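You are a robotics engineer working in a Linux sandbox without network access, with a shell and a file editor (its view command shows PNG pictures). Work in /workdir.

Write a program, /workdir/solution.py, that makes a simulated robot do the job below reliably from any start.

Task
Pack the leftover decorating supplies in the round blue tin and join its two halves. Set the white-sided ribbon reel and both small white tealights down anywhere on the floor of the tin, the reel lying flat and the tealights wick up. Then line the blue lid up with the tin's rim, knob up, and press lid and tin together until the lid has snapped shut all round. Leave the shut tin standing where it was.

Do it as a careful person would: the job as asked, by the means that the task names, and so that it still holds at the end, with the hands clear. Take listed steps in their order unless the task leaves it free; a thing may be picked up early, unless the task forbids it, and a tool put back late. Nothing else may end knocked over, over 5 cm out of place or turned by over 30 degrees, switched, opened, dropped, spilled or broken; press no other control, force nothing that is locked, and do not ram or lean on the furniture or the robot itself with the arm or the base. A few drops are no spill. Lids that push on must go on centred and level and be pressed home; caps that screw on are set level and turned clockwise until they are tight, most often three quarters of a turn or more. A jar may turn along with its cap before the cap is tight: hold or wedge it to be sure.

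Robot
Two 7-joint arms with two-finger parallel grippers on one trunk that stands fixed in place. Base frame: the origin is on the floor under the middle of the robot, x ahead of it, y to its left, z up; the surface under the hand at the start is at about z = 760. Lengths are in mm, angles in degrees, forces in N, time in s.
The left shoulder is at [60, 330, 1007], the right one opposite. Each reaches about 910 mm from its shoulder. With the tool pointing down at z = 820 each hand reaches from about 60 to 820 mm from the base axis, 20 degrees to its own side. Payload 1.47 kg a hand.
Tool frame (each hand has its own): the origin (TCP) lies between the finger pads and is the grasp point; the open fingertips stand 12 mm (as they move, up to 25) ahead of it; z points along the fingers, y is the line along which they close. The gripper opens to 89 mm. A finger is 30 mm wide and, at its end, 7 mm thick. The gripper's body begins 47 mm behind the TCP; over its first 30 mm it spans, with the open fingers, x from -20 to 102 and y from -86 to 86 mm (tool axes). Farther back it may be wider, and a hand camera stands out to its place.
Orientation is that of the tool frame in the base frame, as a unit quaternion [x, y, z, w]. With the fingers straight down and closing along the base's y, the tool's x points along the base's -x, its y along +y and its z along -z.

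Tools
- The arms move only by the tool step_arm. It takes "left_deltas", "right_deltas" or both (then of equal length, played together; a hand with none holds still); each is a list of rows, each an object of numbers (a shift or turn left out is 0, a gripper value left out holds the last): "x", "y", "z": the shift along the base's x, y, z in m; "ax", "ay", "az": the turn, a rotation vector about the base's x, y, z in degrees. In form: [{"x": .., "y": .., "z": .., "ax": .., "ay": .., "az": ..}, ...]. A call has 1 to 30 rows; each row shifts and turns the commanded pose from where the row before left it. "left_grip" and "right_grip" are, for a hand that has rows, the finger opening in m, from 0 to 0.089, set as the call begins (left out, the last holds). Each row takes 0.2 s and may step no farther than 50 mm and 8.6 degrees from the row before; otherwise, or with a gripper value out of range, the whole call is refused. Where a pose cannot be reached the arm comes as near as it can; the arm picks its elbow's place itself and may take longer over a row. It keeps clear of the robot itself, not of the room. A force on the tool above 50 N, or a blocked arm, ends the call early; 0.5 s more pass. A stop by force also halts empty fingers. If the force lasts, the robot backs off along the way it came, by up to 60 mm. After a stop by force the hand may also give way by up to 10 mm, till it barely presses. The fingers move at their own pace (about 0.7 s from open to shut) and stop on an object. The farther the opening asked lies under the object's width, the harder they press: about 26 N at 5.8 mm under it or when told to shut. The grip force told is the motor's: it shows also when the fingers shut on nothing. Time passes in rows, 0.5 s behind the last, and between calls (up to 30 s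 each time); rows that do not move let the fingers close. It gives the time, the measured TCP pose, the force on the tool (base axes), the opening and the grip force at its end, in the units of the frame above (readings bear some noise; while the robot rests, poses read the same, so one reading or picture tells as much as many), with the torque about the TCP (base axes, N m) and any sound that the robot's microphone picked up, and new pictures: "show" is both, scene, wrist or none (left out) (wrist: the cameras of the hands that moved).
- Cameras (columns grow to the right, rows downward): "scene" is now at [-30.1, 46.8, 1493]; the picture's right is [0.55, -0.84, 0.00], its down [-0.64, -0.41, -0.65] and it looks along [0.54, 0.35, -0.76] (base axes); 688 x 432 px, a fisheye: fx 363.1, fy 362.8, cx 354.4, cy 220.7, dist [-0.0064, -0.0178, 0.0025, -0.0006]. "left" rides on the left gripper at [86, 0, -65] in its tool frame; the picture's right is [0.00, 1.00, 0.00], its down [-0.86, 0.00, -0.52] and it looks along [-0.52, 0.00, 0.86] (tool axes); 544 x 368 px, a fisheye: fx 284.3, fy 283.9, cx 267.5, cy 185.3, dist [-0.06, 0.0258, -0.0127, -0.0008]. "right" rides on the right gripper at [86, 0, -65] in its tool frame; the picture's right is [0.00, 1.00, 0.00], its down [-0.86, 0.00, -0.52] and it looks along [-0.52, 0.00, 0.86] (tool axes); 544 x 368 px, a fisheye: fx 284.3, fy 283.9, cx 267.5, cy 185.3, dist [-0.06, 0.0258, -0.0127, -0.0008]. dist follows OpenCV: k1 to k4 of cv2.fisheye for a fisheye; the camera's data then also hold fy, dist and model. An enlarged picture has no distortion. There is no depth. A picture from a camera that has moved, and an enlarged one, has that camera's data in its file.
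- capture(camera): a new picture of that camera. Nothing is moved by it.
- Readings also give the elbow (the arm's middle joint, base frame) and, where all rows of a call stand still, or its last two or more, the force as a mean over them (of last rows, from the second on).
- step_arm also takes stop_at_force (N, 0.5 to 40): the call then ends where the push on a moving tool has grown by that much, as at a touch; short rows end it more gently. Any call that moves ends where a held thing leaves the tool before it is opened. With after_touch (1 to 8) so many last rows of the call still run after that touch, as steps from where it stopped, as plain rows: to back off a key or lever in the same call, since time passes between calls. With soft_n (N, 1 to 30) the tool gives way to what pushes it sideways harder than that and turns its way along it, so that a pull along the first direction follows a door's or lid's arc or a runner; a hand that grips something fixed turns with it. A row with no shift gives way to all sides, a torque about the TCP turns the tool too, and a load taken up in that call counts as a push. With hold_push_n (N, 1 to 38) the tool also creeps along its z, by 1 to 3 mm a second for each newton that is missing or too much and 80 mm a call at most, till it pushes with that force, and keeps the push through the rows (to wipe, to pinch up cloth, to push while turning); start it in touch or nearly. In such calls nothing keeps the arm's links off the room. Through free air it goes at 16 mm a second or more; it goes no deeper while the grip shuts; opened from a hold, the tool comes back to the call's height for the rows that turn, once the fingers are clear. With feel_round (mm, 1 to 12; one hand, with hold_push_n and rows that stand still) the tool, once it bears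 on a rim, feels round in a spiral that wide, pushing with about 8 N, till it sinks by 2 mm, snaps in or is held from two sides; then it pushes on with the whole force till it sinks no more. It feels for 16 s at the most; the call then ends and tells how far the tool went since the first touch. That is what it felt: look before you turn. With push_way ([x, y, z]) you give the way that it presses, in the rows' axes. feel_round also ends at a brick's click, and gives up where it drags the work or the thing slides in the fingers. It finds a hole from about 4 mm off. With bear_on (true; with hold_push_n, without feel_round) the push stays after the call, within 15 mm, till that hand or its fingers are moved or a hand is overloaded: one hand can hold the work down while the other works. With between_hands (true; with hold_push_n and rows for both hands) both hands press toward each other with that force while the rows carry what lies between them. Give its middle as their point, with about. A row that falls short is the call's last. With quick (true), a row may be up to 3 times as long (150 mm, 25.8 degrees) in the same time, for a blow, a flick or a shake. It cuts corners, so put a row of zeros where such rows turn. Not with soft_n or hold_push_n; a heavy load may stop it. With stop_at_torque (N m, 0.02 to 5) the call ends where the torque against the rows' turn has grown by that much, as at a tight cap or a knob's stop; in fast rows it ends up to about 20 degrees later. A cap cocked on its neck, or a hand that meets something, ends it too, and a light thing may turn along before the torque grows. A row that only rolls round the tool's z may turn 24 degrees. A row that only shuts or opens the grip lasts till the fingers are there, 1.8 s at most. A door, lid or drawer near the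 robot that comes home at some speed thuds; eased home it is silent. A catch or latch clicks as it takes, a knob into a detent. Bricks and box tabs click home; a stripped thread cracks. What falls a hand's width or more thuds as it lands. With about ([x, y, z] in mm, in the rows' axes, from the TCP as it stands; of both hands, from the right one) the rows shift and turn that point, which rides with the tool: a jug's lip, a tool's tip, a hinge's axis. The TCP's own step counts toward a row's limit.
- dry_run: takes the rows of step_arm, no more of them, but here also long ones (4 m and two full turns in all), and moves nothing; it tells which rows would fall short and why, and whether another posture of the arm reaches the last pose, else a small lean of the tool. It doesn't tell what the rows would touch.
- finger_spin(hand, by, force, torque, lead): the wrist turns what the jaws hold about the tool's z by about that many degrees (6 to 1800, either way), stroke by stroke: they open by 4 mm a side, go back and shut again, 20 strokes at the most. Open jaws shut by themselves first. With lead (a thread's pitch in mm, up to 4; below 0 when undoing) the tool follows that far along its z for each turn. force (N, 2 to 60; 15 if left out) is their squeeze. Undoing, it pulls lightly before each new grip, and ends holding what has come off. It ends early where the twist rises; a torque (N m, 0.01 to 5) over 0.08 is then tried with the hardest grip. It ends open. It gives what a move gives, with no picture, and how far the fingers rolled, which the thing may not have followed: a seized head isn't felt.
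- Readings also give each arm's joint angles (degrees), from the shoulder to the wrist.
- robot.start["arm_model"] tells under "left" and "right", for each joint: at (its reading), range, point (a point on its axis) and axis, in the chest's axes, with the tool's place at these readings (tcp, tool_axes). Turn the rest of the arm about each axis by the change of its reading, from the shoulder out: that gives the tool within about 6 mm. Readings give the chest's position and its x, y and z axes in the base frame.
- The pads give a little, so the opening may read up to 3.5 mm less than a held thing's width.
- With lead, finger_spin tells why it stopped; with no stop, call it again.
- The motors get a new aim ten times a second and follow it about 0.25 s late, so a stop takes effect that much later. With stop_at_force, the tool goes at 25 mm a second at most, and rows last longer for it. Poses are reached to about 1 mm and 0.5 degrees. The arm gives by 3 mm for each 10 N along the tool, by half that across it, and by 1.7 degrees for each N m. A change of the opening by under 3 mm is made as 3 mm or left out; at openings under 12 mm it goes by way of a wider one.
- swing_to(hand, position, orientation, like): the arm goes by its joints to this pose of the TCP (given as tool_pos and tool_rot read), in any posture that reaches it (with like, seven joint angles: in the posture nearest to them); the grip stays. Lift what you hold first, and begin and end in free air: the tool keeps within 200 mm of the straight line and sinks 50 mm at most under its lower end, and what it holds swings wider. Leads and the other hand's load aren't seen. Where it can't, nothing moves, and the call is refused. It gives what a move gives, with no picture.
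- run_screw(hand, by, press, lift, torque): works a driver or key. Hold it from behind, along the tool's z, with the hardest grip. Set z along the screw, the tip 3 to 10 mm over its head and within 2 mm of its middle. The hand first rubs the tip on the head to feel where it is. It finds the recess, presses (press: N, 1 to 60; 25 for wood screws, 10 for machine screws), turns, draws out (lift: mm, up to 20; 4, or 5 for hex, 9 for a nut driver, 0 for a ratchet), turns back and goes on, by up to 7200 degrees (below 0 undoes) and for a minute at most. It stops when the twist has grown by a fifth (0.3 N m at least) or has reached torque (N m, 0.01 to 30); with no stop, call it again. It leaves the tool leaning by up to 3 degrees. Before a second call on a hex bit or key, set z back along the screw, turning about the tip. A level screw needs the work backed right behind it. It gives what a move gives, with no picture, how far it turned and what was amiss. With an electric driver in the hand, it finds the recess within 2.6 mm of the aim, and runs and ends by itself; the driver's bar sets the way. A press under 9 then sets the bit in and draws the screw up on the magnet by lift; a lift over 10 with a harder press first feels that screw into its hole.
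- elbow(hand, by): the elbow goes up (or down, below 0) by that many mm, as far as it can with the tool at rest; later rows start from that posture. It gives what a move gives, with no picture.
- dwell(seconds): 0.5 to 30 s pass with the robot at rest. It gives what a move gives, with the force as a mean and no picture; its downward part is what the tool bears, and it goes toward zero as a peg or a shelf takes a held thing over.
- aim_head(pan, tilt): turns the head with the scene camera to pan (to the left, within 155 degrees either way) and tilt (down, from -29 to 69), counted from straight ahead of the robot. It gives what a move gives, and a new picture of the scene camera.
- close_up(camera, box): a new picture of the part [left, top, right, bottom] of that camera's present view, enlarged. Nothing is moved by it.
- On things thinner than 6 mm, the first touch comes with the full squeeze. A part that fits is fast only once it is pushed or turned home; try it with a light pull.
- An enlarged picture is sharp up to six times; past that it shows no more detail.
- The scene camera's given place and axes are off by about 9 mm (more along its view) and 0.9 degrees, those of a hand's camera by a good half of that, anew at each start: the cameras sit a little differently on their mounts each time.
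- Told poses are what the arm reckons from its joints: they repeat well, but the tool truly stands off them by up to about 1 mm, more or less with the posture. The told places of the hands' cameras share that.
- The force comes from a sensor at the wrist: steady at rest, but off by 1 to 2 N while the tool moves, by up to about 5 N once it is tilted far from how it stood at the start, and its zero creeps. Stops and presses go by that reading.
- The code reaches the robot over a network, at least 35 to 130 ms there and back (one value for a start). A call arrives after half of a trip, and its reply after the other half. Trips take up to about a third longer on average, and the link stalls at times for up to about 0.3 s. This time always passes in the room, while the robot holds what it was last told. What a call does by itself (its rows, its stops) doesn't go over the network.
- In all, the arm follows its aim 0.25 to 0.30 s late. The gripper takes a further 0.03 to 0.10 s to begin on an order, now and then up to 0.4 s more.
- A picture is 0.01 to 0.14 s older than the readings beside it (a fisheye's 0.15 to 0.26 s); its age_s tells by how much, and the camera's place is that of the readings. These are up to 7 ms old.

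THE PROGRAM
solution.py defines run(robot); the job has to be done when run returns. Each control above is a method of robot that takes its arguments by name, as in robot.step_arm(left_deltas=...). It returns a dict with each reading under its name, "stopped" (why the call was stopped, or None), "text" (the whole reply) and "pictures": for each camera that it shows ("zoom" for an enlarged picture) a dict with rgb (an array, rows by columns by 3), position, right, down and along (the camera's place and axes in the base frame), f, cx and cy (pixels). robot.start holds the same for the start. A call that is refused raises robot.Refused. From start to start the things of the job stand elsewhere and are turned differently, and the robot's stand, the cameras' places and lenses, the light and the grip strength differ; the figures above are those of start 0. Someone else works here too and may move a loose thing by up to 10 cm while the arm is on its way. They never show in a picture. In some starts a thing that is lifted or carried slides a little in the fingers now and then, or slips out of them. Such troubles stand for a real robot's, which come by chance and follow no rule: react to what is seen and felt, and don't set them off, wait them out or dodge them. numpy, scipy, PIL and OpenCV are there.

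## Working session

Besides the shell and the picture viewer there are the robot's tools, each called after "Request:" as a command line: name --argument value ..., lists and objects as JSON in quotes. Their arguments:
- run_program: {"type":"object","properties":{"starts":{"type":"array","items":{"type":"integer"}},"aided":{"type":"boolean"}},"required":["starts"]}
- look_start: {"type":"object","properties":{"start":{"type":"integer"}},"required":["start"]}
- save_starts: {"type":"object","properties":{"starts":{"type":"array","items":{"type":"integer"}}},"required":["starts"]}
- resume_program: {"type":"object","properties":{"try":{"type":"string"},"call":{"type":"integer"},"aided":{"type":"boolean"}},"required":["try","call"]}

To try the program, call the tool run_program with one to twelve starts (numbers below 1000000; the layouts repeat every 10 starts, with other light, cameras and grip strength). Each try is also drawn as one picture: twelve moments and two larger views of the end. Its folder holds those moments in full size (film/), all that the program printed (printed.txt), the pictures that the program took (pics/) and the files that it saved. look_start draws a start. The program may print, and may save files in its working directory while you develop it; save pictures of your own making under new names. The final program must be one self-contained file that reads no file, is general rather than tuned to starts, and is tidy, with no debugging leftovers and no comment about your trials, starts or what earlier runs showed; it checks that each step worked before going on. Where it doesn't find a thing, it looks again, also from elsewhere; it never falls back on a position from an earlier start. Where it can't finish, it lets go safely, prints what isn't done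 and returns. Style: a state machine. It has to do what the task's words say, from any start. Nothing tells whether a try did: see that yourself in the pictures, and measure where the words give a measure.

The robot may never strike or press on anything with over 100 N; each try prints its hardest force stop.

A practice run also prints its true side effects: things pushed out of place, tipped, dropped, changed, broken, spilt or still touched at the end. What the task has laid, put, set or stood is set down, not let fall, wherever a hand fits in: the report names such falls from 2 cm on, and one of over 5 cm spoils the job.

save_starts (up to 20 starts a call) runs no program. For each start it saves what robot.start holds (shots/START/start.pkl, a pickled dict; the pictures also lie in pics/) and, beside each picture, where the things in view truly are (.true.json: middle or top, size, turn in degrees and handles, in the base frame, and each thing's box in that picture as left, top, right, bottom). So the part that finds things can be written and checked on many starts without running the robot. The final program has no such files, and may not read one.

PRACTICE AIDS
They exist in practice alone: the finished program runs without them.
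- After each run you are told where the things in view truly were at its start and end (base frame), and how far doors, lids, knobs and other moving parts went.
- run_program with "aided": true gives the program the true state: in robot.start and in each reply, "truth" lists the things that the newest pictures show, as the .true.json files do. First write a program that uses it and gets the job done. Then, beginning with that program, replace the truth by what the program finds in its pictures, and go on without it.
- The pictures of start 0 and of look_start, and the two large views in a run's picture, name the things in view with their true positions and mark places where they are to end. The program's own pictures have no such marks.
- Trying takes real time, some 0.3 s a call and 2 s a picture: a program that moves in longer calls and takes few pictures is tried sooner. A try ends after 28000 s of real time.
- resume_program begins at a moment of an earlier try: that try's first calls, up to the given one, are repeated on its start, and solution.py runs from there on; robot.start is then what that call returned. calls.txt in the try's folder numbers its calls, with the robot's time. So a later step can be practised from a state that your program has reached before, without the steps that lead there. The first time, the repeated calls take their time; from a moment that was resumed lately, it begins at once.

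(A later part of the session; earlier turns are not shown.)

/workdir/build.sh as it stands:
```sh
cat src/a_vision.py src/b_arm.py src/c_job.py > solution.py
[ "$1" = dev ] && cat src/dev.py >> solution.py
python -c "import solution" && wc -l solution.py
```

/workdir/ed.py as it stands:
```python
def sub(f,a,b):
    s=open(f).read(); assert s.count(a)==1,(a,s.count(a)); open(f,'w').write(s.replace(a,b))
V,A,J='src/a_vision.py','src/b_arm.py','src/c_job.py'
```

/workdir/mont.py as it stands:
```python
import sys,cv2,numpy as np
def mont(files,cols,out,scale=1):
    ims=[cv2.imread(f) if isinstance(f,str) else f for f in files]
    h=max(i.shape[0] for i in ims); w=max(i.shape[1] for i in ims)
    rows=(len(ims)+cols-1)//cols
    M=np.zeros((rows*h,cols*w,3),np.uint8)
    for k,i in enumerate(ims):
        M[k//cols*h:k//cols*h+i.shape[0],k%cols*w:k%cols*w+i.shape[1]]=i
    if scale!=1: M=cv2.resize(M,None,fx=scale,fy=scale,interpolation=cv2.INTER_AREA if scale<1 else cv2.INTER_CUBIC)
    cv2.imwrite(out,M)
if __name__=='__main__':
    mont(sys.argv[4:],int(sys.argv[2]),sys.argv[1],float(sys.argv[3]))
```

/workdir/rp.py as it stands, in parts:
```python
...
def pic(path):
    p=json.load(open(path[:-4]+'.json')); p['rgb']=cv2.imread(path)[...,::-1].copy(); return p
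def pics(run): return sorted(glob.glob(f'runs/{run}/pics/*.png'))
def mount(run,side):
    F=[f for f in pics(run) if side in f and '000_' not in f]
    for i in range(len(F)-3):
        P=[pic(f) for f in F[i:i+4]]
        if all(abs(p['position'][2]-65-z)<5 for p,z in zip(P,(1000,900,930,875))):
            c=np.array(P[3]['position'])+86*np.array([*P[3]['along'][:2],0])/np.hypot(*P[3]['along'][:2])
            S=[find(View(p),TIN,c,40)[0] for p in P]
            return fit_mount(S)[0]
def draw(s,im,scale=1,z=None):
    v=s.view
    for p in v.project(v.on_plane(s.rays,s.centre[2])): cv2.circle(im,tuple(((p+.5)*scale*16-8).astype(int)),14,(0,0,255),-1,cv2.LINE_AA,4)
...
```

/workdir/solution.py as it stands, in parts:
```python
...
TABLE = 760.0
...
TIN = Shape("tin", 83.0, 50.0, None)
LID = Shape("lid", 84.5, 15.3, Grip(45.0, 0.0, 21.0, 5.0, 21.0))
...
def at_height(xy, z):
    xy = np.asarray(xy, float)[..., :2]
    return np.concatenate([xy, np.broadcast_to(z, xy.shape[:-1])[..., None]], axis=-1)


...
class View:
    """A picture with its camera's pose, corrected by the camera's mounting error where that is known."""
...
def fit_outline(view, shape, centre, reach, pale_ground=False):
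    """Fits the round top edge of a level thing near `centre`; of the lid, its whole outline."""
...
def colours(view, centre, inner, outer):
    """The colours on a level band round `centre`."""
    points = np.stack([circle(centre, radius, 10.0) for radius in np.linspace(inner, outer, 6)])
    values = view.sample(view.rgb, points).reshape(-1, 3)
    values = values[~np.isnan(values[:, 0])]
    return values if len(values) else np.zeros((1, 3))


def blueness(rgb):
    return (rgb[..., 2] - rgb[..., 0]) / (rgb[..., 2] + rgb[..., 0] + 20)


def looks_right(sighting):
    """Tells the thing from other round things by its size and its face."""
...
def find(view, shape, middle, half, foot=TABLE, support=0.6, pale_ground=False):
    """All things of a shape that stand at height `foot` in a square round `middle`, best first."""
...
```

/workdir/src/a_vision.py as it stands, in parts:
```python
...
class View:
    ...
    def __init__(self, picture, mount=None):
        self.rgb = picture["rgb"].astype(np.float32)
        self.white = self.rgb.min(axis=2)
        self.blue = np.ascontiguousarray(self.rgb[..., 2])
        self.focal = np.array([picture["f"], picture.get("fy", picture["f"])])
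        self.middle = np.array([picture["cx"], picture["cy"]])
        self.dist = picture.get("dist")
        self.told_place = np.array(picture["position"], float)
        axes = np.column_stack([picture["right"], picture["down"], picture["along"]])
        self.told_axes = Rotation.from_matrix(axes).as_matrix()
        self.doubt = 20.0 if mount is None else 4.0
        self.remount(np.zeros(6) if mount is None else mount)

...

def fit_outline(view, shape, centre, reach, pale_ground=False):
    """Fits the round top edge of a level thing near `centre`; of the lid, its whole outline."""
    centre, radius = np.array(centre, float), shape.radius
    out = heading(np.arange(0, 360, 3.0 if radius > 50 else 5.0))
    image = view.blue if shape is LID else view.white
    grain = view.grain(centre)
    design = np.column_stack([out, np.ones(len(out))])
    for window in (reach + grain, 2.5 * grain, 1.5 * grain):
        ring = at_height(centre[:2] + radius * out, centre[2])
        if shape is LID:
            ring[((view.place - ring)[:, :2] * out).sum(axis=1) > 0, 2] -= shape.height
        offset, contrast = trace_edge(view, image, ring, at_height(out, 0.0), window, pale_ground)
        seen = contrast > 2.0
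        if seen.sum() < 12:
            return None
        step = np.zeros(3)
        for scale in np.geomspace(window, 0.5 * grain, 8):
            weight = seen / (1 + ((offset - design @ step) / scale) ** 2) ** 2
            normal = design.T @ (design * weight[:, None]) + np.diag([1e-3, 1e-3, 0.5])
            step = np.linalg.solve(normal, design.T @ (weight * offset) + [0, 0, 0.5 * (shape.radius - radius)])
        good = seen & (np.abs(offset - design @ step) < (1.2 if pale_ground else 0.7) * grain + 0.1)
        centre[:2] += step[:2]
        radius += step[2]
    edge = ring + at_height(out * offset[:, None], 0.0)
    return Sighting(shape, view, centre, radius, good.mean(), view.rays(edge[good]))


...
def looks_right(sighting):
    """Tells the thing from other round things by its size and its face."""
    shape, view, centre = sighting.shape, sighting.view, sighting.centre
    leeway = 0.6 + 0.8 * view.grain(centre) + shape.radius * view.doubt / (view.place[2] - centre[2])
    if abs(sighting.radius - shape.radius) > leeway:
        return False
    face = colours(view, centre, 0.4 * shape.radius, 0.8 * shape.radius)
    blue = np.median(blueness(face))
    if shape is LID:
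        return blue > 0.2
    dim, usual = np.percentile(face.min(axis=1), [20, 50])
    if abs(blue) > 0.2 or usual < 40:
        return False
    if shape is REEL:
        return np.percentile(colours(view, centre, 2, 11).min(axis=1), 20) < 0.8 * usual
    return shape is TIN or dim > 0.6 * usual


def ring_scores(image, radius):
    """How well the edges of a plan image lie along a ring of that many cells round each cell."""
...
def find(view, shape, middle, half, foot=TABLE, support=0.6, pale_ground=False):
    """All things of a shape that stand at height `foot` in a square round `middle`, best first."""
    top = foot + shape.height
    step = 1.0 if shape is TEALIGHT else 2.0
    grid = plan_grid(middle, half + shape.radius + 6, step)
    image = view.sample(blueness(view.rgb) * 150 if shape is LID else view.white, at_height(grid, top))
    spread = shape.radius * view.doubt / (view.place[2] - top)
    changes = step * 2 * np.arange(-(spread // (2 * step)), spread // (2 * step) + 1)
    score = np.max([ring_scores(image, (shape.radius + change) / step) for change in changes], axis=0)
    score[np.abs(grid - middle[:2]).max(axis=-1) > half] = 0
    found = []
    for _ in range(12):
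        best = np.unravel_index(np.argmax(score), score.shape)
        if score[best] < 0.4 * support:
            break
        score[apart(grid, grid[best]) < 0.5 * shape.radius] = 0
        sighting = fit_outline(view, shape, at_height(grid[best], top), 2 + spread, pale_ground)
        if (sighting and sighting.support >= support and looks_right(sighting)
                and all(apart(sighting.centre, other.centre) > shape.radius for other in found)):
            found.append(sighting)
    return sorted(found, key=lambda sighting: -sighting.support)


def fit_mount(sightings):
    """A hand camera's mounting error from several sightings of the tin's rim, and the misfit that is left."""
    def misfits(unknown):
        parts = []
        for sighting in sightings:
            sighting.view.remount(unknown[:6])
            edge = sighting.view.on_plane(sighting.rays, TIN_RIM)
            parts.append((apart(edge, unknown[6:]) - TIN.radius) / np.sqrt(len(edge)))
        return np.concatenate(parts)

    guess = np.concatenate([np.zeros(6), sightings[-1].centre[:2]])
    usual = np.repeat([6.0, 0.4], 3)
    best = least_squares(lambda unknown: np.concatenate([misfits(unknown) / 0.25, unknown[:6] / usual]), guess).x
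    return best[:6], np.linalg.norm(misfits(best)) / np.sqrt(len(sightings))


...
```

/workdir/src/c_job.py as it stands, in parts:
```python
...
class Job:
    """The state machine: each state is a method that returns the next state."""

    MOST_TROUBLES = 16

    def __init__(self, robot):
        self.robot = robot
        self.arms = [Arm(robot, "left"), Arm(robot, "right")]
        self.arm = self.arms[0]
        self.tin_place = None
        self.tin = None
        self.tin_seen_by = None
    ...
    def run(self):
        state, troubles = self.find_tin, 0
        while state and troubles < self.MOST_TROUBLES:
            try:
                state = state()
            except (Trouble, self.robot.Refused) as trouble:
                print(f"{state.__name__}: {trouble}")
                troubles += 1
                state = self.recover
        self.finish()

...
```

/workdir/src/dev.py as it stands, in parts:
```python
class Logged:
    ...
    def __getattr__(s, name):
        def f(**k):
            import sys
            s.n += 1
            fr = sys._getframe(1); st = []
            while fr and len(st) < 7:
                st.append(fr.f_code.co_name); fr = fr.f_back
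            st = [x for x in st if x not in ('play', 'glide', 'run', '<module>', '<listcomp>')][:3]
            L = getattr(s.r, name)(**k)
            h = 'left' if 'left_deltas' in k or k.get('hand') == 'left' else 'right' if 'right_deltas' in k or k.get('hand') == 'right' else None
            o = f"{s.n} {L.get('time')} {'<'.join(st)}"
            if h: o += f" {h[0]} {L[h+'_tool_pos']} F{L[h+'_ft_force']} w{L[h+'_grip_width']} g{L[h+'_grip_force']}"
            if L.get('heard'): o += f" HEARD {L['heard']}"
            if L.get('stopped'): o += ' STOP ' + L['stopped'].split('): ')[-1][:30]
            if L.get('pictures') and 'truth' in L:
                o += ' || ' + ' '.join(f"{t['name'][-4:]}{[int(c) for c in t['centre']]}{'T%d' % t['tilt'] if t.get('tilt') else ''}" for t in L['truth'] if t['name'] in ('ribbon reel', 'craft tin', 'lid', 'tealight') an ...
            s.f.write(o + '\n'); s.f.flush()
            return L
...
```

```bash
cd /workdir; du -sh runs/015_start4; ls runs/015_start4/pics | wc -l; sed -n 105,140p runs/015_start4/log.txt | cut -c1-200; echo; sed -n 1,40p runs/015_start5/log.txt | cut -c1-200
```

```text
3.1G	runs/015_start4
23764
105 199.7 look<sight_tin<look_in_tin l [563.6, 25.3, 874.7] F[0.0, -0.3, 0.1] w88.8 g0.1 || reel[537, 29, 775] ight[600, 45, 772] ight[590, -22, 772]  tin[563, 24, 785] lid[560, -190, 777]
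106 None sees_wick<look_in_tin<inspect || reel[537, 29, 775] ight[600, 45, 772] ight[590, -22, 772]  tin[563, 24, 785] lid[560, -190, 777]
107 None sees_wick<look_in_tin<inspect || reel[537, 29, 775] ight[600, 45, 772] ight[590, -22, 772]  tin[563, 24, 785] lid[560, -190, 777]
108 201.3 rise<park<lookouts l [563.2, 25.3, 929.6] F[0.2, -0.5, 0.1] w88.8 g0.1
109 204.2 park<lookouts<search_for l [330.5, 420.0, 1000.4] F[-0.1, -0.3, 0.3] w88.8 g0.1
110 205.3 lookouts<search_for<search || reel[537, 29, 775] ight[600, 45, 772] ight[590, -22, 772]  tin[563, 24, 785] lid[560, -190, 777]
111 209.4 move<sight_tin<calibrate r [563.5, 84.4, 1000.5] F[0.3, -0.1, 0.1] w88.8 g0.0
112 210.3 look<sight_tin<calibrate r [563.3, 84.4, 999.7] F[0.0, -0.3, 0.3] w88.8 g0.0 || reel[537, 29, 775] ight[600, 45, 772] ight[590, -22, 772]  tin[563, 24, 785] lid[560, -190, 777]
113 215.9 move<sight_tin<calibrate r [558.3, 19.0, 900.4] F[-0.2, -0.1, -0.3] w88.8 g0.0
114 216.8 look<sight_tin<calibrate r [558.1, 19.0, 899.2] F[-0.5, -0.2, -0.1] w88.8 g0.1 || reel[537, 29, 775] ight[600, 45, 772] ight[590, -22, 772]  tin[563, 24, 785] lid[560, -190, 777]
115 219.9 move<sight_tin<calibrate r [566.4, -13.2, 931.3] F[0.0, 0.1, 0.3] w88.8 g0.0
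116 220.7 look<sight_tin<calibrate r [567.0, -13.5, 930.9] F[-0.1, 0.2, 0.5] w88.8 g0.1 || reel[537, 29, 775] ight[600, 45, 772] ight[590, -22, 772]  tin[563, 24, 785] lid[560, -190, 777]
117 224.0 move<sight_tin<calibrate r [561.3, 30.4, 875.0] F[-0.4, 0.1, 0.0] w88.8 g0.1
118 224.8 look<sight_tin<calibrate r [561.7, 29.3, 875.2] F[-0.3, 0.3, 0.2] w88.8 g0.0 || reel[537, 29, 775] ight[600, 45, 772] ight[590, -22, 772]  tin[563, 24, 785] lid[560, -190, 777]
119 225.8 move<sight_tin<look_in_tin r [561.8, 23.6, 875.3] F[0.0, 0.3, 0.1] w88.8 g0.0
120 226.6 look<sight_tin<look_in_tin r [561.6, 23.9, 875.1] F[-0.1, 0.2, -0.1] w88.8 g0.1 || reel[537, 29, 775] ight[600, 45, 772] ight[590, -22, 772]  tin[563, 24, 785] lid[560, -190, 777]
121 None sees_wick<look_in_tin<search || reel[537, 29, 775] ight[600, 45, 772] ight[590, -22, 772]  tin[563, 24, 785] lid[560, -190, 777]
122 None sees_wick<look_in_tin<search || reel[537, 29, 775] ight[600, 45, 772] ight[590, -22, 772]  tin[563, 24, 785] lid[560, -190, 777]
123 228.9 move<survey r [579.3, -199.1, 929.3] F[-0.5, -0.2, 0.1] w88.8 g0.2
124 229.7 look<survey<_run_code r [579.8, -199.4, 929.2] F[0.0, -0.1, 0.3] w88.8 g0.0 || reel[537, 29, 775] ight[600, 45, 772] ight[590, -22, 772]  tin[563, 24, 785] lid[560, -190, 777]
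125 231.0 move<survey r [501.8, -205.8, 930.2] F[0.0, -0.1, -0.3] w88.8 g0.0
126 231.8 look<survey<_run_code r [502.4, -206.0, 930.4] F[0.2, -0.1, 0.3] w88.8 g0.2 || reel[537, 29, 775] ight[600, 45, 772] ight[590, -22, 772]  tin[563, 24, 785] lid[560, -190, 777]
127 232.9 move<survey r [528.7, -151.9, 930.5] F[0.0, 0.0, 0.2] w88.8 g0.1
128 233.7 look<survey<_run_code r [528.3, -151.8, 930.3] F[-0.1, -0.2, 0.2] w88.8 g0.0 || reel[537, 29, 775] ight[600, 45, 772] ight[590, -22, 772]  tin[563, 24, 785] lid[560, -190, 777]
129 234.8 move<survey r [579.3, -184.4, 929.8] F[-0.2, 0.2, 0.5] w88.8 g0.1
130 235.6 look<survey<_run_code r [578.9, -184.7, 929.6] F[-0.2, -0.2, 0.1] w88.8 g0.0 || reel[537, 29, 775] ight[600, 45, 772] ight[590, -22, 772]  tin[563, 24, 785] lid[560, -190, 777]
131 236.6 move<survey r [553.5, -238.3, 930.5] F[0.1, -0.6, 0.3] w88.8 g0.1
132 237.5 look<survey<_run_code r [553.6, -238.2, 930.2] F[0.1, -0.1, 0.4] w88.8 g0.0 || reel[537, 29, 775] ight[600, 45, 772] ight[590, -22, 772]  tin[563, 24, 785] lid[560, -190, 777]
133 238.5 move<survey r [550.4, -192.7, 930.3] F[0.1, 0.0, 0.2] w88.8 g0.0
134 239.4 look<survey<_run_code r [550.3, -192.6, 930.2] F[0.2, 0.0, 0.2] w88.8 g0.0 || reel[537, 29, 775] ight[600, 45, 772] ight[590, -22, 772]  tin[563, 24, 785] lid[560, -190, 777]
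135 240.4 move<survey r [501.4, -206.2, 929.2] F[-0.3, -0.2, 0.4] w88.8 g0.1
136 241.3 look<survey<_run_code r [502.1, -205.5, 929.4] F[0.2, 0.0, -0.1] w88.8 g0.1 || reel[537, 29, 775] ight[600, 45, 772] ight[590, -22, 772]  tin[563, 24, 785] lid[560, -190, 777]
137 242.3 move<survey r [528.6, -152.6, 930.1] F[0.2, -0.5, 0.3] w88.8 g0.0
138 243.2 look<survey<_run_code r [527.8, -152.2, 930.2] F[-0.4, -0.4, -0.1] w88.8 g0.0 || reel[537, 29, 775] ight[600, 45, 772] ight[590, -22, 772]  tin[563, 24, 785] lid[560, -190, 777]
139 244.2 move<survey r [579.5, -184.3, 930.2] F[-0.2, 0.0, 0.3] w88.8 g0.0
140 245.0 look<survey<_run_code r [579.2, -184.6, 929.7] F[-0.1, -0.1, -0.1] w88.8 g0.0 || reel[537, 29, 775] ight[600, 45, 772] ight[590, -22, 772]  tin[563, 24, 785] lid[560, -190, 777]

1 1.8 park<find_tin<_run_code l [329.6, 420.3, 999.8] F[0.1, -0.3, -0.1] w88.8 g0.0
2 4.2 park<find_tin<_run_code r [329.3, -420.4, 999.8] F[0.1, 0.1, 0.1] w88.8 g0.0
3 5.4 lookouts<search_for<find_tin || reel[496, 182, 771] ight[372, 259, 768] ight[636, 69, 768]  tin[449, -17, 785] lid[510, -240, 777]
4 9.1 move<sight_tin<calibrate r [472.6, 43.6, 1000.1] F[0.0, 0.1, 0.5] w88.8 g0.1
5 9.9 look<sight_tin<calibrate r [472.1, 43.4, 999.7] F[-0.1, -0.2, 0.2] w88.8 g0.2 || reel[496, 182, 771] ight[372, 259, 768] ight[636, 69, 768]  tin[449, -17, 785] lid[510, -240, 777]
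6 15.5 move<sight_tin<calibrate r [450.7, -21.2, 899.8] F[-0.1, 0.2, 0.4] w88.8 g0.0
7 16.3 look<sight_tin<calibrate r [450.8, -21.2, 900.0] F[-0.1, 0.2, 0.4] w88.8 g0.1 || reel[496, 182, 771] ight[372, 259, 768] ight[636, 69, 768]  tin[449, -17, 785] lid[510, -240, 777]
8 19.4 move<sight_tin<calibrate r [450.5, -54.8, 929.7] F[-0.1, 0.1, 0.0] w88.8 g0.1
9 20.2 look<sight_tin<calibrate r [450.4, -55.2, 929.9] F[-0.1, 0.1, -0.1] w88.8 g0.0 || reel[496, 182, 771] ight[372, 259, 768] ight[636, 69, 768]  tin[449, -17, 785] lid[510, -240, 777]
10 23.5 move<sight_tin<calibrate r [446.4, -17.1, 875.6] F[-0.9, -0.3, 0.0] w88.8 g0.0
11 24.3 look<sight_tin<calibrate r [446.2, -17.1, 875.4] F[-0.3, 0.2, -0.1] w88.8 g0.1 || reel[496, 182, 771] ight[372, 259, 768] ight[636, 69, 768]  tin[449, -17, 785] lid[510, -240, 777]
12 25.2 move<sight_tin<look_in_tin r [448.0, -21.6, 875.3] F[-0.1, 0.2, 0.1] w88.8 g0.0
13 26.0 look<sight_tin<look_in_tin r [448.3, -22.1, 875.3] F[-0.1, 0.1, 0.1] w88.8 g0.0 || reel[496, 182, 771] ight[372, 259, 768] ight[636, 69, 768]  tin[449, -17, 785] lid[510, -240, 777]
14 27.4 rise<park<lookouts r [448.1, -22.1, 929.8] F[0.2, 0.7, 0.3] w88.8 g0.1
15 29.9 park<lookouts<search_for r [331.0, -419.0, 999.9] F[-0.1, 0.0, 0.0] w88.8 g0.0
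16 30.9 lookouts<search_for<search || reel[496, 182, 771] ight[372, 259, 768] ight[636, 69, 768]  tin[449, -17, 785] lid[510, -240, 777]
17 34.4 move<sight_tin<calibrate l [449.6, 41.2, 999.7] F[0.3, 0.0, -0.3] w88.8 g0.1
18 35.2 look<sight_tin<calibrate l [449.6, 41.7, 999.7] F[0.2, 0.1, -0.3] w88.8 g0.1 || reel[496, 182, 771] ight[372, 259, 768] ight[636, 69, 768]  tin[449, -17, 785] lid[510, -240, 777]
19 40.6 move<sight_tin<calibrate l [449.8, -5.6, 899.1] F[0.8, 0.2, -0.2] w88.8 g0.1
20 41.4 look<sight_tin<calibrate l [450.0, -5.8, 899.4] F[0.9, 0.2, -0.2] w88.8 g0.1 || reel[496, 182, 771] ight[372, 259, 768] ight[636, 69, 768]  tin[449, -17, 785] lid[510, -240, 777]
21 44.7 move<sight_tin<calibrate l [450.1, -63.0, 930.3] F[0.3, 0.1, -0.3] w88.8 g0.0
22 45.5 look<sight_tin<calibrate l [450.1, -63.1, 930.5] F[0.3, -0.2, 0.1] w88.8 g0.0 || reel[496, 182, 771] ight[372, 259, 768] ight[636, 69, 768]  tin[449, -17, 785] lid[510, -240, 777]
23 48.5 move<sight_tin<calibrate l [441.9, -20.4, 875.4] F[0.3, -0.1, -0.3] w88.8 g0.0
24 49.3 look<sight_tin<calibrate l [441.6, -20.4, 875.4] F[0.6, -0.1, 0.2] w88.8 g0.1 || reel[496, 182, 771] ight[372, 259, 768] ight[636, 69, 768]  tin[449, -17, 785] lid[510, -240, 777]
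25 50.6 rise<let_go<recover l [442.0, -19.7, 930.1] F[0.4, 0.1, -0.2] w88.8 g0.0
26 52.5 park<find_tin<_run_code l [329.5, 420.5, 1000.2] F[0.4, 0.2, -0.2] w88.8 g0.0
27 53.6 lookouts<search_for<find_tin || reel[496, 182, 771] ight[372, 259, 768] ight[636, 69, 768]  tin[449, -17, 785] lid[510, -240, 777]
28 57.9 move<sight_tin<look_in_tin r [471.8, -18.7, 874.9] F[-0.3, 0.2, 0.1] w88.8 g0.0
29 59.4 look<sight_tin<look_in_tin r [471.7, -18.7, 874.8] F[-0.2, 0.1, -0.1] w88.8 g0.0 || reel[496, 182, 771] ight[372, 259, 768] ight[636, 69, 768]  tin[449, -17, 785] lid[510, -240, 777]
30 60.7 rise<park<lookouts r [471.9, -18.6, 930.3] F[0.0, 0.3, 0.5] w88.8 g0.0
31 63.3 park<lookouts<search_for r [331.2, -419.1, 1000.5] F[-0.1, 0.4, 0.3] w88.8 g0.1
32 64.3 lookouts<search_for<search || reel[496, 182, 771] ight[372, 259, 768] ight[636, 69, 768]  tin[449, -17, 785] lid[510, -240, 777]
33 67.9 move<sight_tin<calibrate l [449.9, 40.3, 999.7] F[0.5, 0.0, -0.2] w88.8 g0.0
34 68.7 look<sight_tin<calibrate l [449.7, 40.8, 999.7] F[0.4, 0.1, -0.1] w88.8 g0.0 || reel[496, 182, 771] ight[372, 259, 768] ight[636, 69, 768]  tin[449, -17, 785] lid[510, -240, 777]
35 74.2 move<sight_tin<calibrate l [450.3, -4.5, 898.7] F[0.3, 0.0, -0.2] w88.8 g0.1
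36 74.9 look<sight_tin<calibrate l [450.1, -4.4, 899.0] F[0.2, 0.0, -0.2] w88.8 g0.1 || reel[496, 182, 771] ight[372, 259, 768] ight[636, 69, 768]  tin[449, -17, 785] lid[510, -240, 777]
37 78.2 move<sight_tin<calibrate l [450.1, -63.5, 930.7] F[0.6, 0.0, -0.6] w88.8 g0.0
38 79.0 look<sight_tin<calibrate l [449.9, -63.7, 930.5] F[0.6, 0.0, -0.6] w88.8 g0.1 || reel[496, 182, 771] ight[372, 259, 768] ight[636, 69, 768]  tin[449, -17, 785] lid[510, -240, 777]
39 82.0 move<sight_tin<calibrate l [442.2, -20.5, 875.0] F[0.3, 0.4, -0.4] w88.8 g0.1
40 82.8 look<sight_tin<calibrate l [442.3, -20.4, 875.0] F[0.4, 0.3, -0.2] w88.8 g0.0 || reel[496, 182, 771] ight[372, 259, 768] ight[636, 69, 768]  tin[449, -17, 785] lid[510, -240, 777]
```

```bash
cd /workdir && python - <<'E'
import os,glob
for f in glob.glob('runs/015_start4/pics/*'):
    if int(os.path.basename(f).split('_')[0])>170: os.remove(f)
E
ls runs/015_start4/pics | grep png | tail -32 | tr '\n' ' '; echo; ls runs/015_start5/pics | grep png | head -20 | tr '\n' ' '
python - <<'E'
from rp import *
ims=[cv2.imread(f) for f in pics('015_start5') if 'left' in f and '000' not in f][:4]
ims+=[cv2.imread(f) for f in pics('015_start4') if 'right' in f and '000' not in f][8:10]
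mont(ims,3,'v/a.png',1)
E
```

```text
084_left.png 092_left.png 093_zoom.png 097_scene.png 099_left.png 102_left.png 104_left.png 106_left.png 108_left.png 112_left.png 121_left.png 130_left.png 131_zoom.png 132_zoom.png 135_scene.png 137_right.png 139_right.png 142_right.png 144_right.png 146_right.png 147_zoom.png 148_zoom.png 151_right.png 153_right.png 155_right.png 157_right.png 159_right.png 161_right.png 163_right.png 166_right.png 168_right.png 170_right.png 
000_left.png 000_right.png 000_scene.png 003_scene.png 005_right.png 008_right.png 010_right.png 013_right.png 015_right.png 019_scene.png 021_left.png 024_left.png 026_left.png 029_left.png 032_scene.png 034_right.png 038_scene.png 040_left.png 043_left.png 045_left.png 
```

View /workdir/v/a.png

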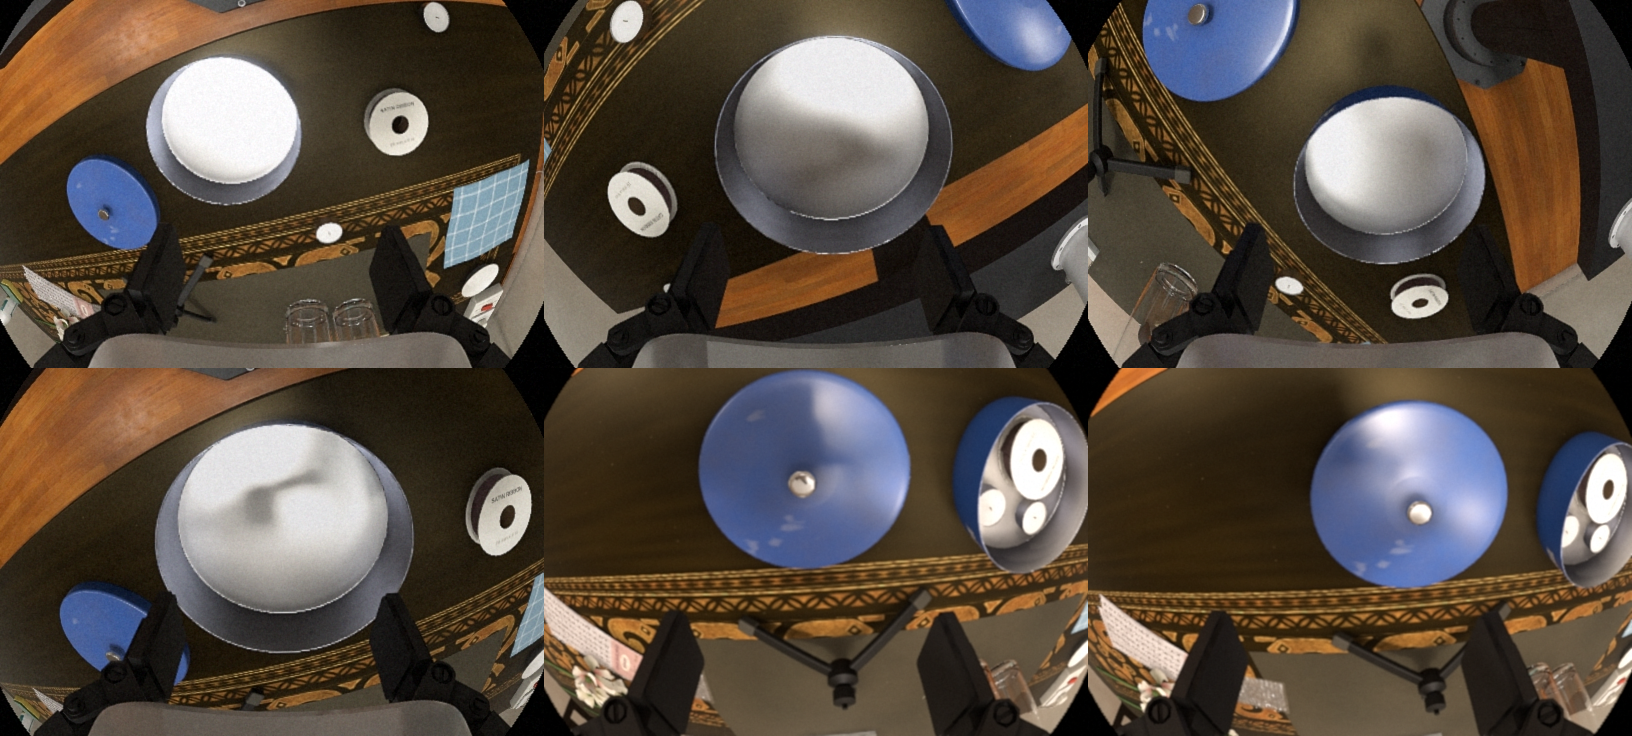

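```bash
cd /workdir && python - <<'E'
from rp import *
import solution as S
def dbg(view,shape,middle,half,foot=TABLE):
    top=foot+shape.height
    for reach in (2+shape.radius*view.doubt/(view.place[2]-top),):
        s=fit_outline(view,shape,at_height(np.array(middle,float),top),reach)
        if s is None: print('none'); return
        face=colours(view,s.centre,.4*shape.radius,.8*shape.radius)
        print(s.centre.round(1),round(s.radius,1),round(s.support,2),looks_right(s),'blue',np.median(blueness(face)).round(2), [ (x.centre.round(1),round(x.radius,1),round(x.support,2)) for x in find(view,shape,np.array(middle,float),half,foot,support=.3)])
F=[f for f in pics('015_start5') if 'left' in f and '000' not in f][:4]
for f in F: dbg(View(pic(f)),TIN,(449,-17),130)
m=mount('015_start4','right'); print(m)
for f in [f for f in pics('015_start4') if 'right' in f and '000' not in f][5:]:
    print(f,end=' ');dbg(View(pic(f),m),LID,(560,-190),4)
E
```

```text
[449.6 -10.9 810. ] 82.2 0.37 True blue 0.0 [(array([449.5,  -5.8, 810. ]), np.float64(78.0), np.float64(0.92))]
[450.1 -23.2 810. ] 76.3 0.61 True blue -0.01 [(array([450.1, -23.2, 810. ]), np.float64(76.3), np.float64(0.62))]
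[442.3 -20.2 810. ] 77.2 0.9 True blue -0.01 [(array([442.3, -20.2, 810. ]), np.float64(77.3), np.float64(0.88))]
[445.1 -10.7 810. ] 75.3 0.47 True blue -0.01 [(array([445. , -10.5, 810. ]), np.float64(75.1), np.float64(0.48))]
[-0.18286994  1.1181444  10.75836309 -0.26689834  0.14515747 -0.0768871 ]
runs/015_start4/pics/151_right.png [ 560.  -189.8  775.3] 84.5 0.9 True blue 0.22 [(array([ 560. , -189.8,  775.3]), np.float64(84.5), np.float64(0.9))]
runs/015_start4/pics/153_right.png [ 559.5 -189.6  775.3] 84.8 0.87 True blue 0.26 [(array([ 559.5, -189.6,  775.3]), np.float64(84.8), np.float64(0.86))]
runs/015_start4/pics/155_right.png [ 559.5 -189.4  775.3] 84.6 0.83 True blue 0.27 [(array([ 559.5, -189.4,  775.3]), np.float64(84.6), np.float64(0.83))]
runs/015_start4/pics/157_right.png [ 559.9 -189.7  775.3] 84.5 0.92 True blue 0.22 [(array([ 559.9, -189.7,  775.3]), np.float64(84.5), np.float64(0.92))]
runs/015_start4/pics/159_right.png [ 559.7 -189.6  775.3] 84.6 0.84 False blue 0.2 []
runs/015_start4/pics/161_right.png [ 559.8 -189.8  775.3] 84.5 0.92 True blue 0.24 [(array([ 559.8, -189.8,  775.3]), np.float64(84.6), np.float64(0.92))]
runs/015_start4/pics/163_right.png [ 559.6 -189.7  775.3] 84.7 0.83 True blue 0.26 [(array([ 559.6, -189.7,  775.3]), np.float64(84.7), np.float64(0.83))]
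runs/015_start4/pics/166_right.png [ 559.4 -189.4  775.3] 84.6 0.81 True blue 0.27 [(array([ 559.4, -189.4,  775.3]), np.float64(84.6), np.float64(0.8))]
runs/015_start4/pics/168_right.png [ 560.  -189.9  775.3] 84.4 0.95 True blue 0.22 [(array([ 560. , -189.9,  775.3]), np.float64(84.4), np.float64(0.95))]
runs/015_start4/pics/170_right.png [ 560.  -189.7  775.3] 84.7 0.86 False blue 0.19 []
```

View /workdir/runs/015_start7/film.png

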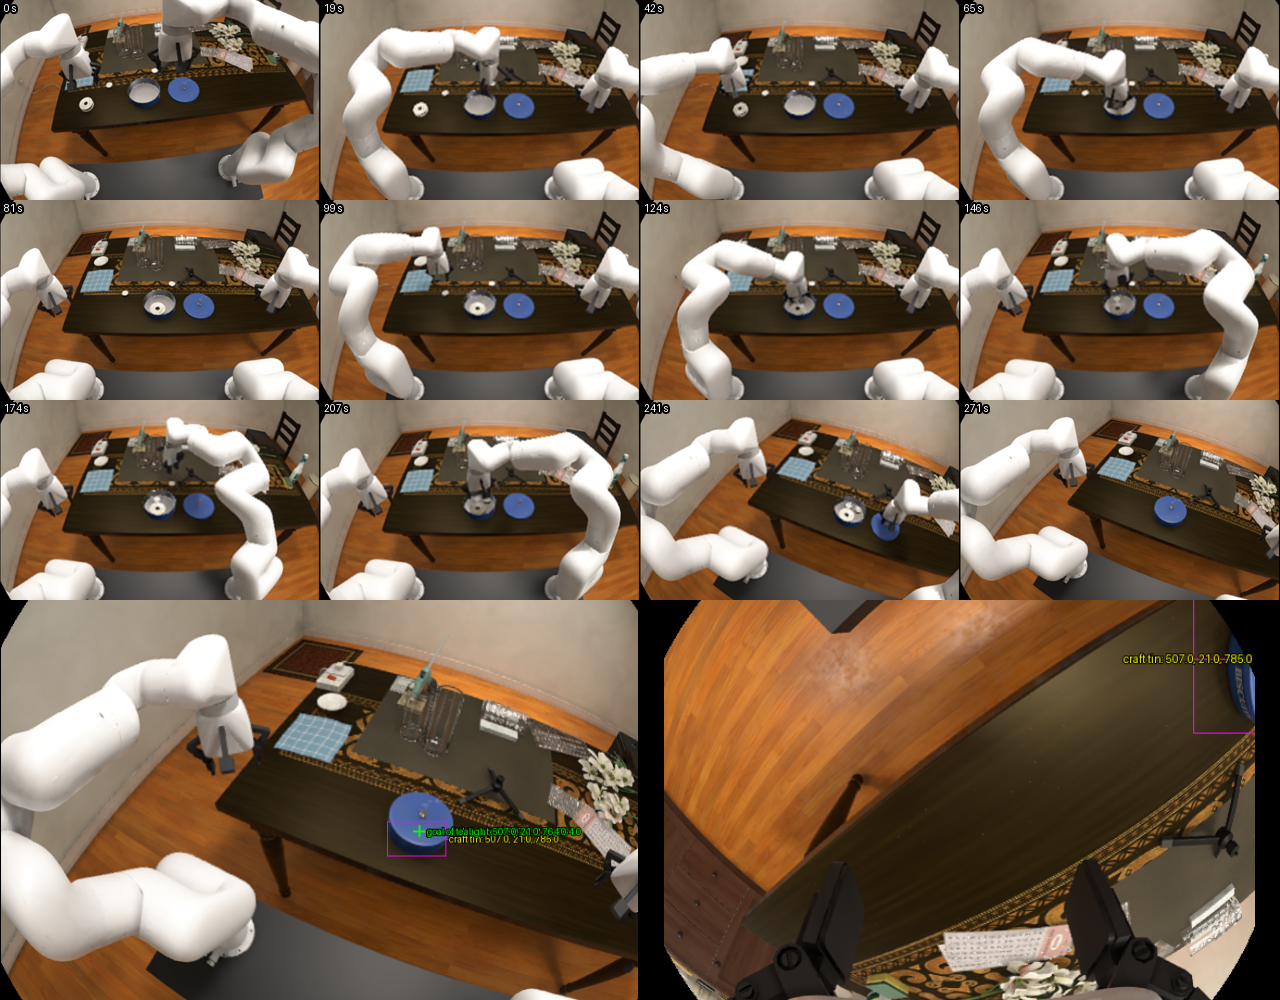

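```bash
cd /workdir && for s in 6 7 8 9; do grep "look<check" runs/015_start$s/log.txt | cut -c1-220; grep -h HEARD runs/015_start$s/log.txt | cut -c1-160; done; ls runs/015_start7/film
```

```text
170 295.8 look<check<_run_code r [462.1, -17.2, 880.6] F[-0.4, -0.3, -0.2] w88.8 g0.0 || reel[486, -29, 775] ight[421, -35, 772] ight[439, 16, 772]  tin[460, -20, 785] lid[460, -20, 813]
164 287.6 press<_run_code<_run_module_as_main r [461.2, -18.7, 841.8] F[-1.2, -1.3, 21.8] w20.8 g27.7 HEARD snap
151 267.6 look<check<_run_code r [509.2, 22.7, 879.8] F[-0.8, 0.1, 0.2] w88.8 g0.0 || reel[481, 31, 775] ight[548, 36, 772] ight[544, -20, 772]  tin[507, 21, 785] lid[507, 21, 813]
145 258.8 press<_run_code<_run_module_as_main r [508.3, 22.3, 841.9] F[-2.7, -1.4, 21.2] w21.3 g28.0 HEARD snap
151 258.2 look<check<_run_code r [485.8, 11.4, 880.0] F[0.3, 0.0, 0.0] w88.8 g0.1 || reel[511, 0, 775] ight[443, 2, 772] ight[471, 49, 772]  tin[485, 10, 785] lid[485, 10, 813]
145 250.6 press<_run_code<_run_module_as_main r [486.4, 11.7, 841.3] F[-0.6, -0.9, 21.6] w20.8 g28.2 HEARD snap
154 273.6 look<check<_run_code r [412.3, -18.9, 879.9] F[-0.3, 0.2, -0.1] w88.7 g0.0 || reel[389, -7, 775] ight[454, -12, 772] ight[404, -72, 772]  tin[412, -19, 785] lid[412, -19, 813]
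148 265.2 press<_run_code<_run_module_as_main r [413.3, -18.5, 840.7] F[-1.7, -1.4, 20.7] w20.7 g27.7 HEARD snap
00_0s.png
01_19s.png
02_42s.png
03_65s.png
04_81s.png
05_99s.png
06_124s.png
07_146s.png
08_174s.png
09_207s.png
10_241s.png
11_271s.png
```

```bash
cd /workdir && python - <<'E'
from ed import *
sub(V,'''def fit_outline(view, shape, centre, reach, pale_ground=False):
    """Fits the round top edge of a level thing near `centre`; of the lid, its whole outline."""
    centre, radius = np.array(centre, float), shape.radius
''','''def fit_outline(view, shape, centre, radius, pale_ground=False):
    """Fits the round top edge of a level thing from a first guess; of the lid, its whole outline."""
    centre = np.array(centre, float)
''')
sub(V,"for window in (reach + grain, 2.5 * grain, 1.5 * grain):","for window in (3.0 + grain, 2.5 * grain, 1.5 * grain):")
sub(V,'''    changes = step * 2 * np.arange(-(spread // (2 * step)), spread // (2 * step) + 1)
    score = np.max([ring_scores(image, (shape.radius + change) / step) for change in changes], axis=0)
''','''    radii = shape.radius + step * np.arange(-(spread // step), spread // step + 1)
    scores = np.array([ring_scores(image, radius / step) for radius in radii])
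    score, radius = scores.max(axis=0), radii[scores.argmax(axis=0)]
''')
sub(V,"at_height(grid[best], top), 2 + spread, pale_ground)","at_height(grid[best], top), radius[best], pale_ground)")
sub(V,"self.doubt = 20.0 if mount is None else 4.0","self.doubt = 25.0 if mount is None else 4.0")
sub(V,'''    blue = np.median(blueness(face))
    if shape is LID:
        return blue > 0.2
''','''    if shape is LID:
        return np.percentile(blueness(face), 75) > 0.13
    blue = np.median(blueness(face))
''')
sub(V,"usual = np.repeat([6.0, 0.4], 3)","usual = np.array([4.0, 4.0, 10.0, 0.4, 0.4, 0.4])")
sub(J,'''        state, troubles = self.find_tin, 0
        while state and troubles < self.MOST_TROUBLES:
            try:
                state = state()
            except (Trouble, self.robot.Refused) as trouble:
                print(f"{state.__name__}: {trouble}")
                troubles += 1
                state = self.recover
''','''        state = self.find_tin
        for _ in range(self.MOST_STEPS):
            try:
                state = state()
            except (Trouble, self.robot.Refused) as trouble:
                print(f"{state.__name__}: {trouble}")
                state = self.recover
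            if state is None:
                break
''')
sub(J,"MOST_TROUBLES = 16","MOST_STEPS = 100")
sub('src/dev.py',"            s.n += 1\n","            s.n += 1\n            if s.n > 600: raise SystemExit('too many calls')\n")
E
sh build.sh dev
cat > ev5.py <<'E'
# re-run the calibration of every dev run offline
from rp import *
import sys
for run in sorted(os.listdir('runs')):
    if run[:3]<'013' or not os.path.isdir(f'runs/{run}/pics'): continue
    for side in ('left','right'):
        F=[f for f in pics(run) if side in f and '000_' not in f]
        for i in range(min(len(F)-3,40)):
            P=[pic(f) for f in F[i:i+4]]
            if all(abs(p['position'][2]-65-z)<5 for p,z in zip(P,(1000,900,930,875))):
                c=np.array(P[3]['position'])+86*np.array([*P[3]['along'][:2],0])/np.hypot(*P[3]['along'][:2])
                S=[find(View(p),TIN,c,130) for p in P]
                if not all(S): print(run,side,'FAIL',[len(s) for s in S]); break
                S=[s[0] for s in S]; m,e=fit_mount(S)
                print(run,side,[round(float(s.support),2) for s in S],[round(float(s.radius)) for s in S],m.round(1),round(e,2)); break
E
python ev5.py
```

```text
839 solution.py
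013_start0 left [1.0, 0.97, 0.88, 0.93] [86, 87, 87, 88] [ 1.8  1.6  9.7  0.1  0.3 -0.2] 0.24
013_start0 right [1.0, 0.96, 0.8, 0.92] [81, 81, 81, 80] [-0.5  3.  -3.1 -0.2  0.  -0.1] 0.22
014_start0 left [0.99, 0.97, 0.93, 0.95] [86, 88, 87, 88] [ 1.4  1.5 10.   0.1  0.5 -0. ] 0.28
014_start0 right [1.0, 0.95, 0.82, 0.93] [82, 81, 81, 80] [-0.8  3.1 -2.9 -0.2  0.1  0. ] 0.24
014_start1 left [0.97, 0.96, 0.89, 0.77] [80, 78, 79, 77] [-1.8  9.4 -5.5 -0.3  0.2 -0.2] 0.28
014_start1 right [1.0, 0.97, 0.85, 0.85] [82, 81, 81, 81] [-0.5  0.1 -4.   0.  -0.2 -0.5] 0.28
014_start2 left [0.98, 0.94, 0.88, 0.94] [85, 87, 86, 87] [ 3.4 -1.6  7.1 -0.1  0.1 -0.1] 0.28
014_start2 right [0.97, 0.94, 0.77, 0.84] [81, 80, 80, 79] [-2.3  2.5 -5.9 -0.3 -0.2 -0.2] 0.26
014_start3 left [0.97, 0.89, 0.89, 0.9] [81, 80, 80, 79] [-1.3  1.6 -5.4 -0.3  0.2  0.1] 0.26
014_start3 right [0.97, 0.96, 0.81, 0.75] [78, 76, 77, 75] [ -0.4   2.9 -15.    0.   -0.3   0.2] 0.24
015_start4 left [1.0, 0.97, 0.75, 0.94] [84, 84, 84, 85] [-4.3 -0.2  3.8 -0.3  0.5 -0.1] 0.26
015_start4 right [0.97, 0.94, 0.77, 0.94] [86, 87, 87, 88] [-0.2  1.1 10.8 -0.3  0.1 -0.1] 0.24
015_start5 left FAIL [1, 1, 1, 0]
015_start5 right [0.84, 0.81, 0.84, 0.86] [83, 83, 83, 83] [1.5 2.7 0.7 0.1 0.3 0.3] 0.22
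015_start6 left [1.0, 0.97, 0.89, 0.92] [81, 79, 80, 78] [ 0.7  6.3 -4.6 -0.4  0.2  0. ] 0.26
015_start6 right [0.98, 0.87, 0.87, 0.84] [80, 79, 80, 78] [-0.1 -1.4 -9.8 -0.2  0.1 -0. ] 0.23
015_start7 left [0.98, 0.97, 0.94, 0.78] [83, 84, 84, 84] [-4.9  0.2  1.1  0.2 -0.1  0.1] 0.29
015_start7 right [0.94, 0.62, 0.85, 0.62] [81, 79, 80, 78] [-4.2 -1.3 -8.9 -0.5  0.1  0.3] 0.23
015_start8 left [0.97, 0.72, 0.89, 0.79] [83, 83, 83, 83] [-3.   0.5  0.4  0.1 -0.4 -0.1] 0.27
015_start8 right [0.98, 0.95, 0.77, 0.92] [87, 89, 88, 90] [-1.6  1.8 13.5 -0.3  0.1  0. ] 0.25
015_start9 left [1.0, 0.82, 0.97, 0.83] [82, 82, 82, 81] [ 0.  -2.5 -3.9 -0.2  0.3 -0.2] 0.26
015_start9 right [1.0, 0.94, 0.88, 0.84] [82, 81, 81, 80] [ 3.   0.4 -4.9  0.1 -0.   0.2] 0.21
```

```bash
cd /workdir && python - <<'E'
from rp import *
ims=[]
for run,side,idx,c in (('015_start5','left',(1,3),(449,-17)),('015_start7','right',(1,3),(508,22))):
    F=[f for f in pics(run) if side in f and '000' not in f]
    for i in idx:
        p=pic(F[i]); S=find(View(p),TIN,np.array(c,float),130,support=.3)
        im=cv2.resize(p['rgb'][...,::-1],None,fx=2,fy=2,interpolation=cv2.INTER_CUBIC)
        for s in S: draw(s,im,2); print(s.centre,s.radius,s.support)
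        ims.append(im[20:640,200:950])
mont(ims,2,'v/a.png',1)
E
```

```text
[450.08550236 -23.09531129 810.        ] 76.37355999054883 0.6083333333333333
[445.00421236 -10.53744021 810.        ] 75.15593115610923 0.4666666666666667
[511.01490305  19.79241483 810.        ] 78.98473900680351 0.625
[507.71423231  26.32052798 810.        ] 78.43175752431448 0.6166666666666667
```

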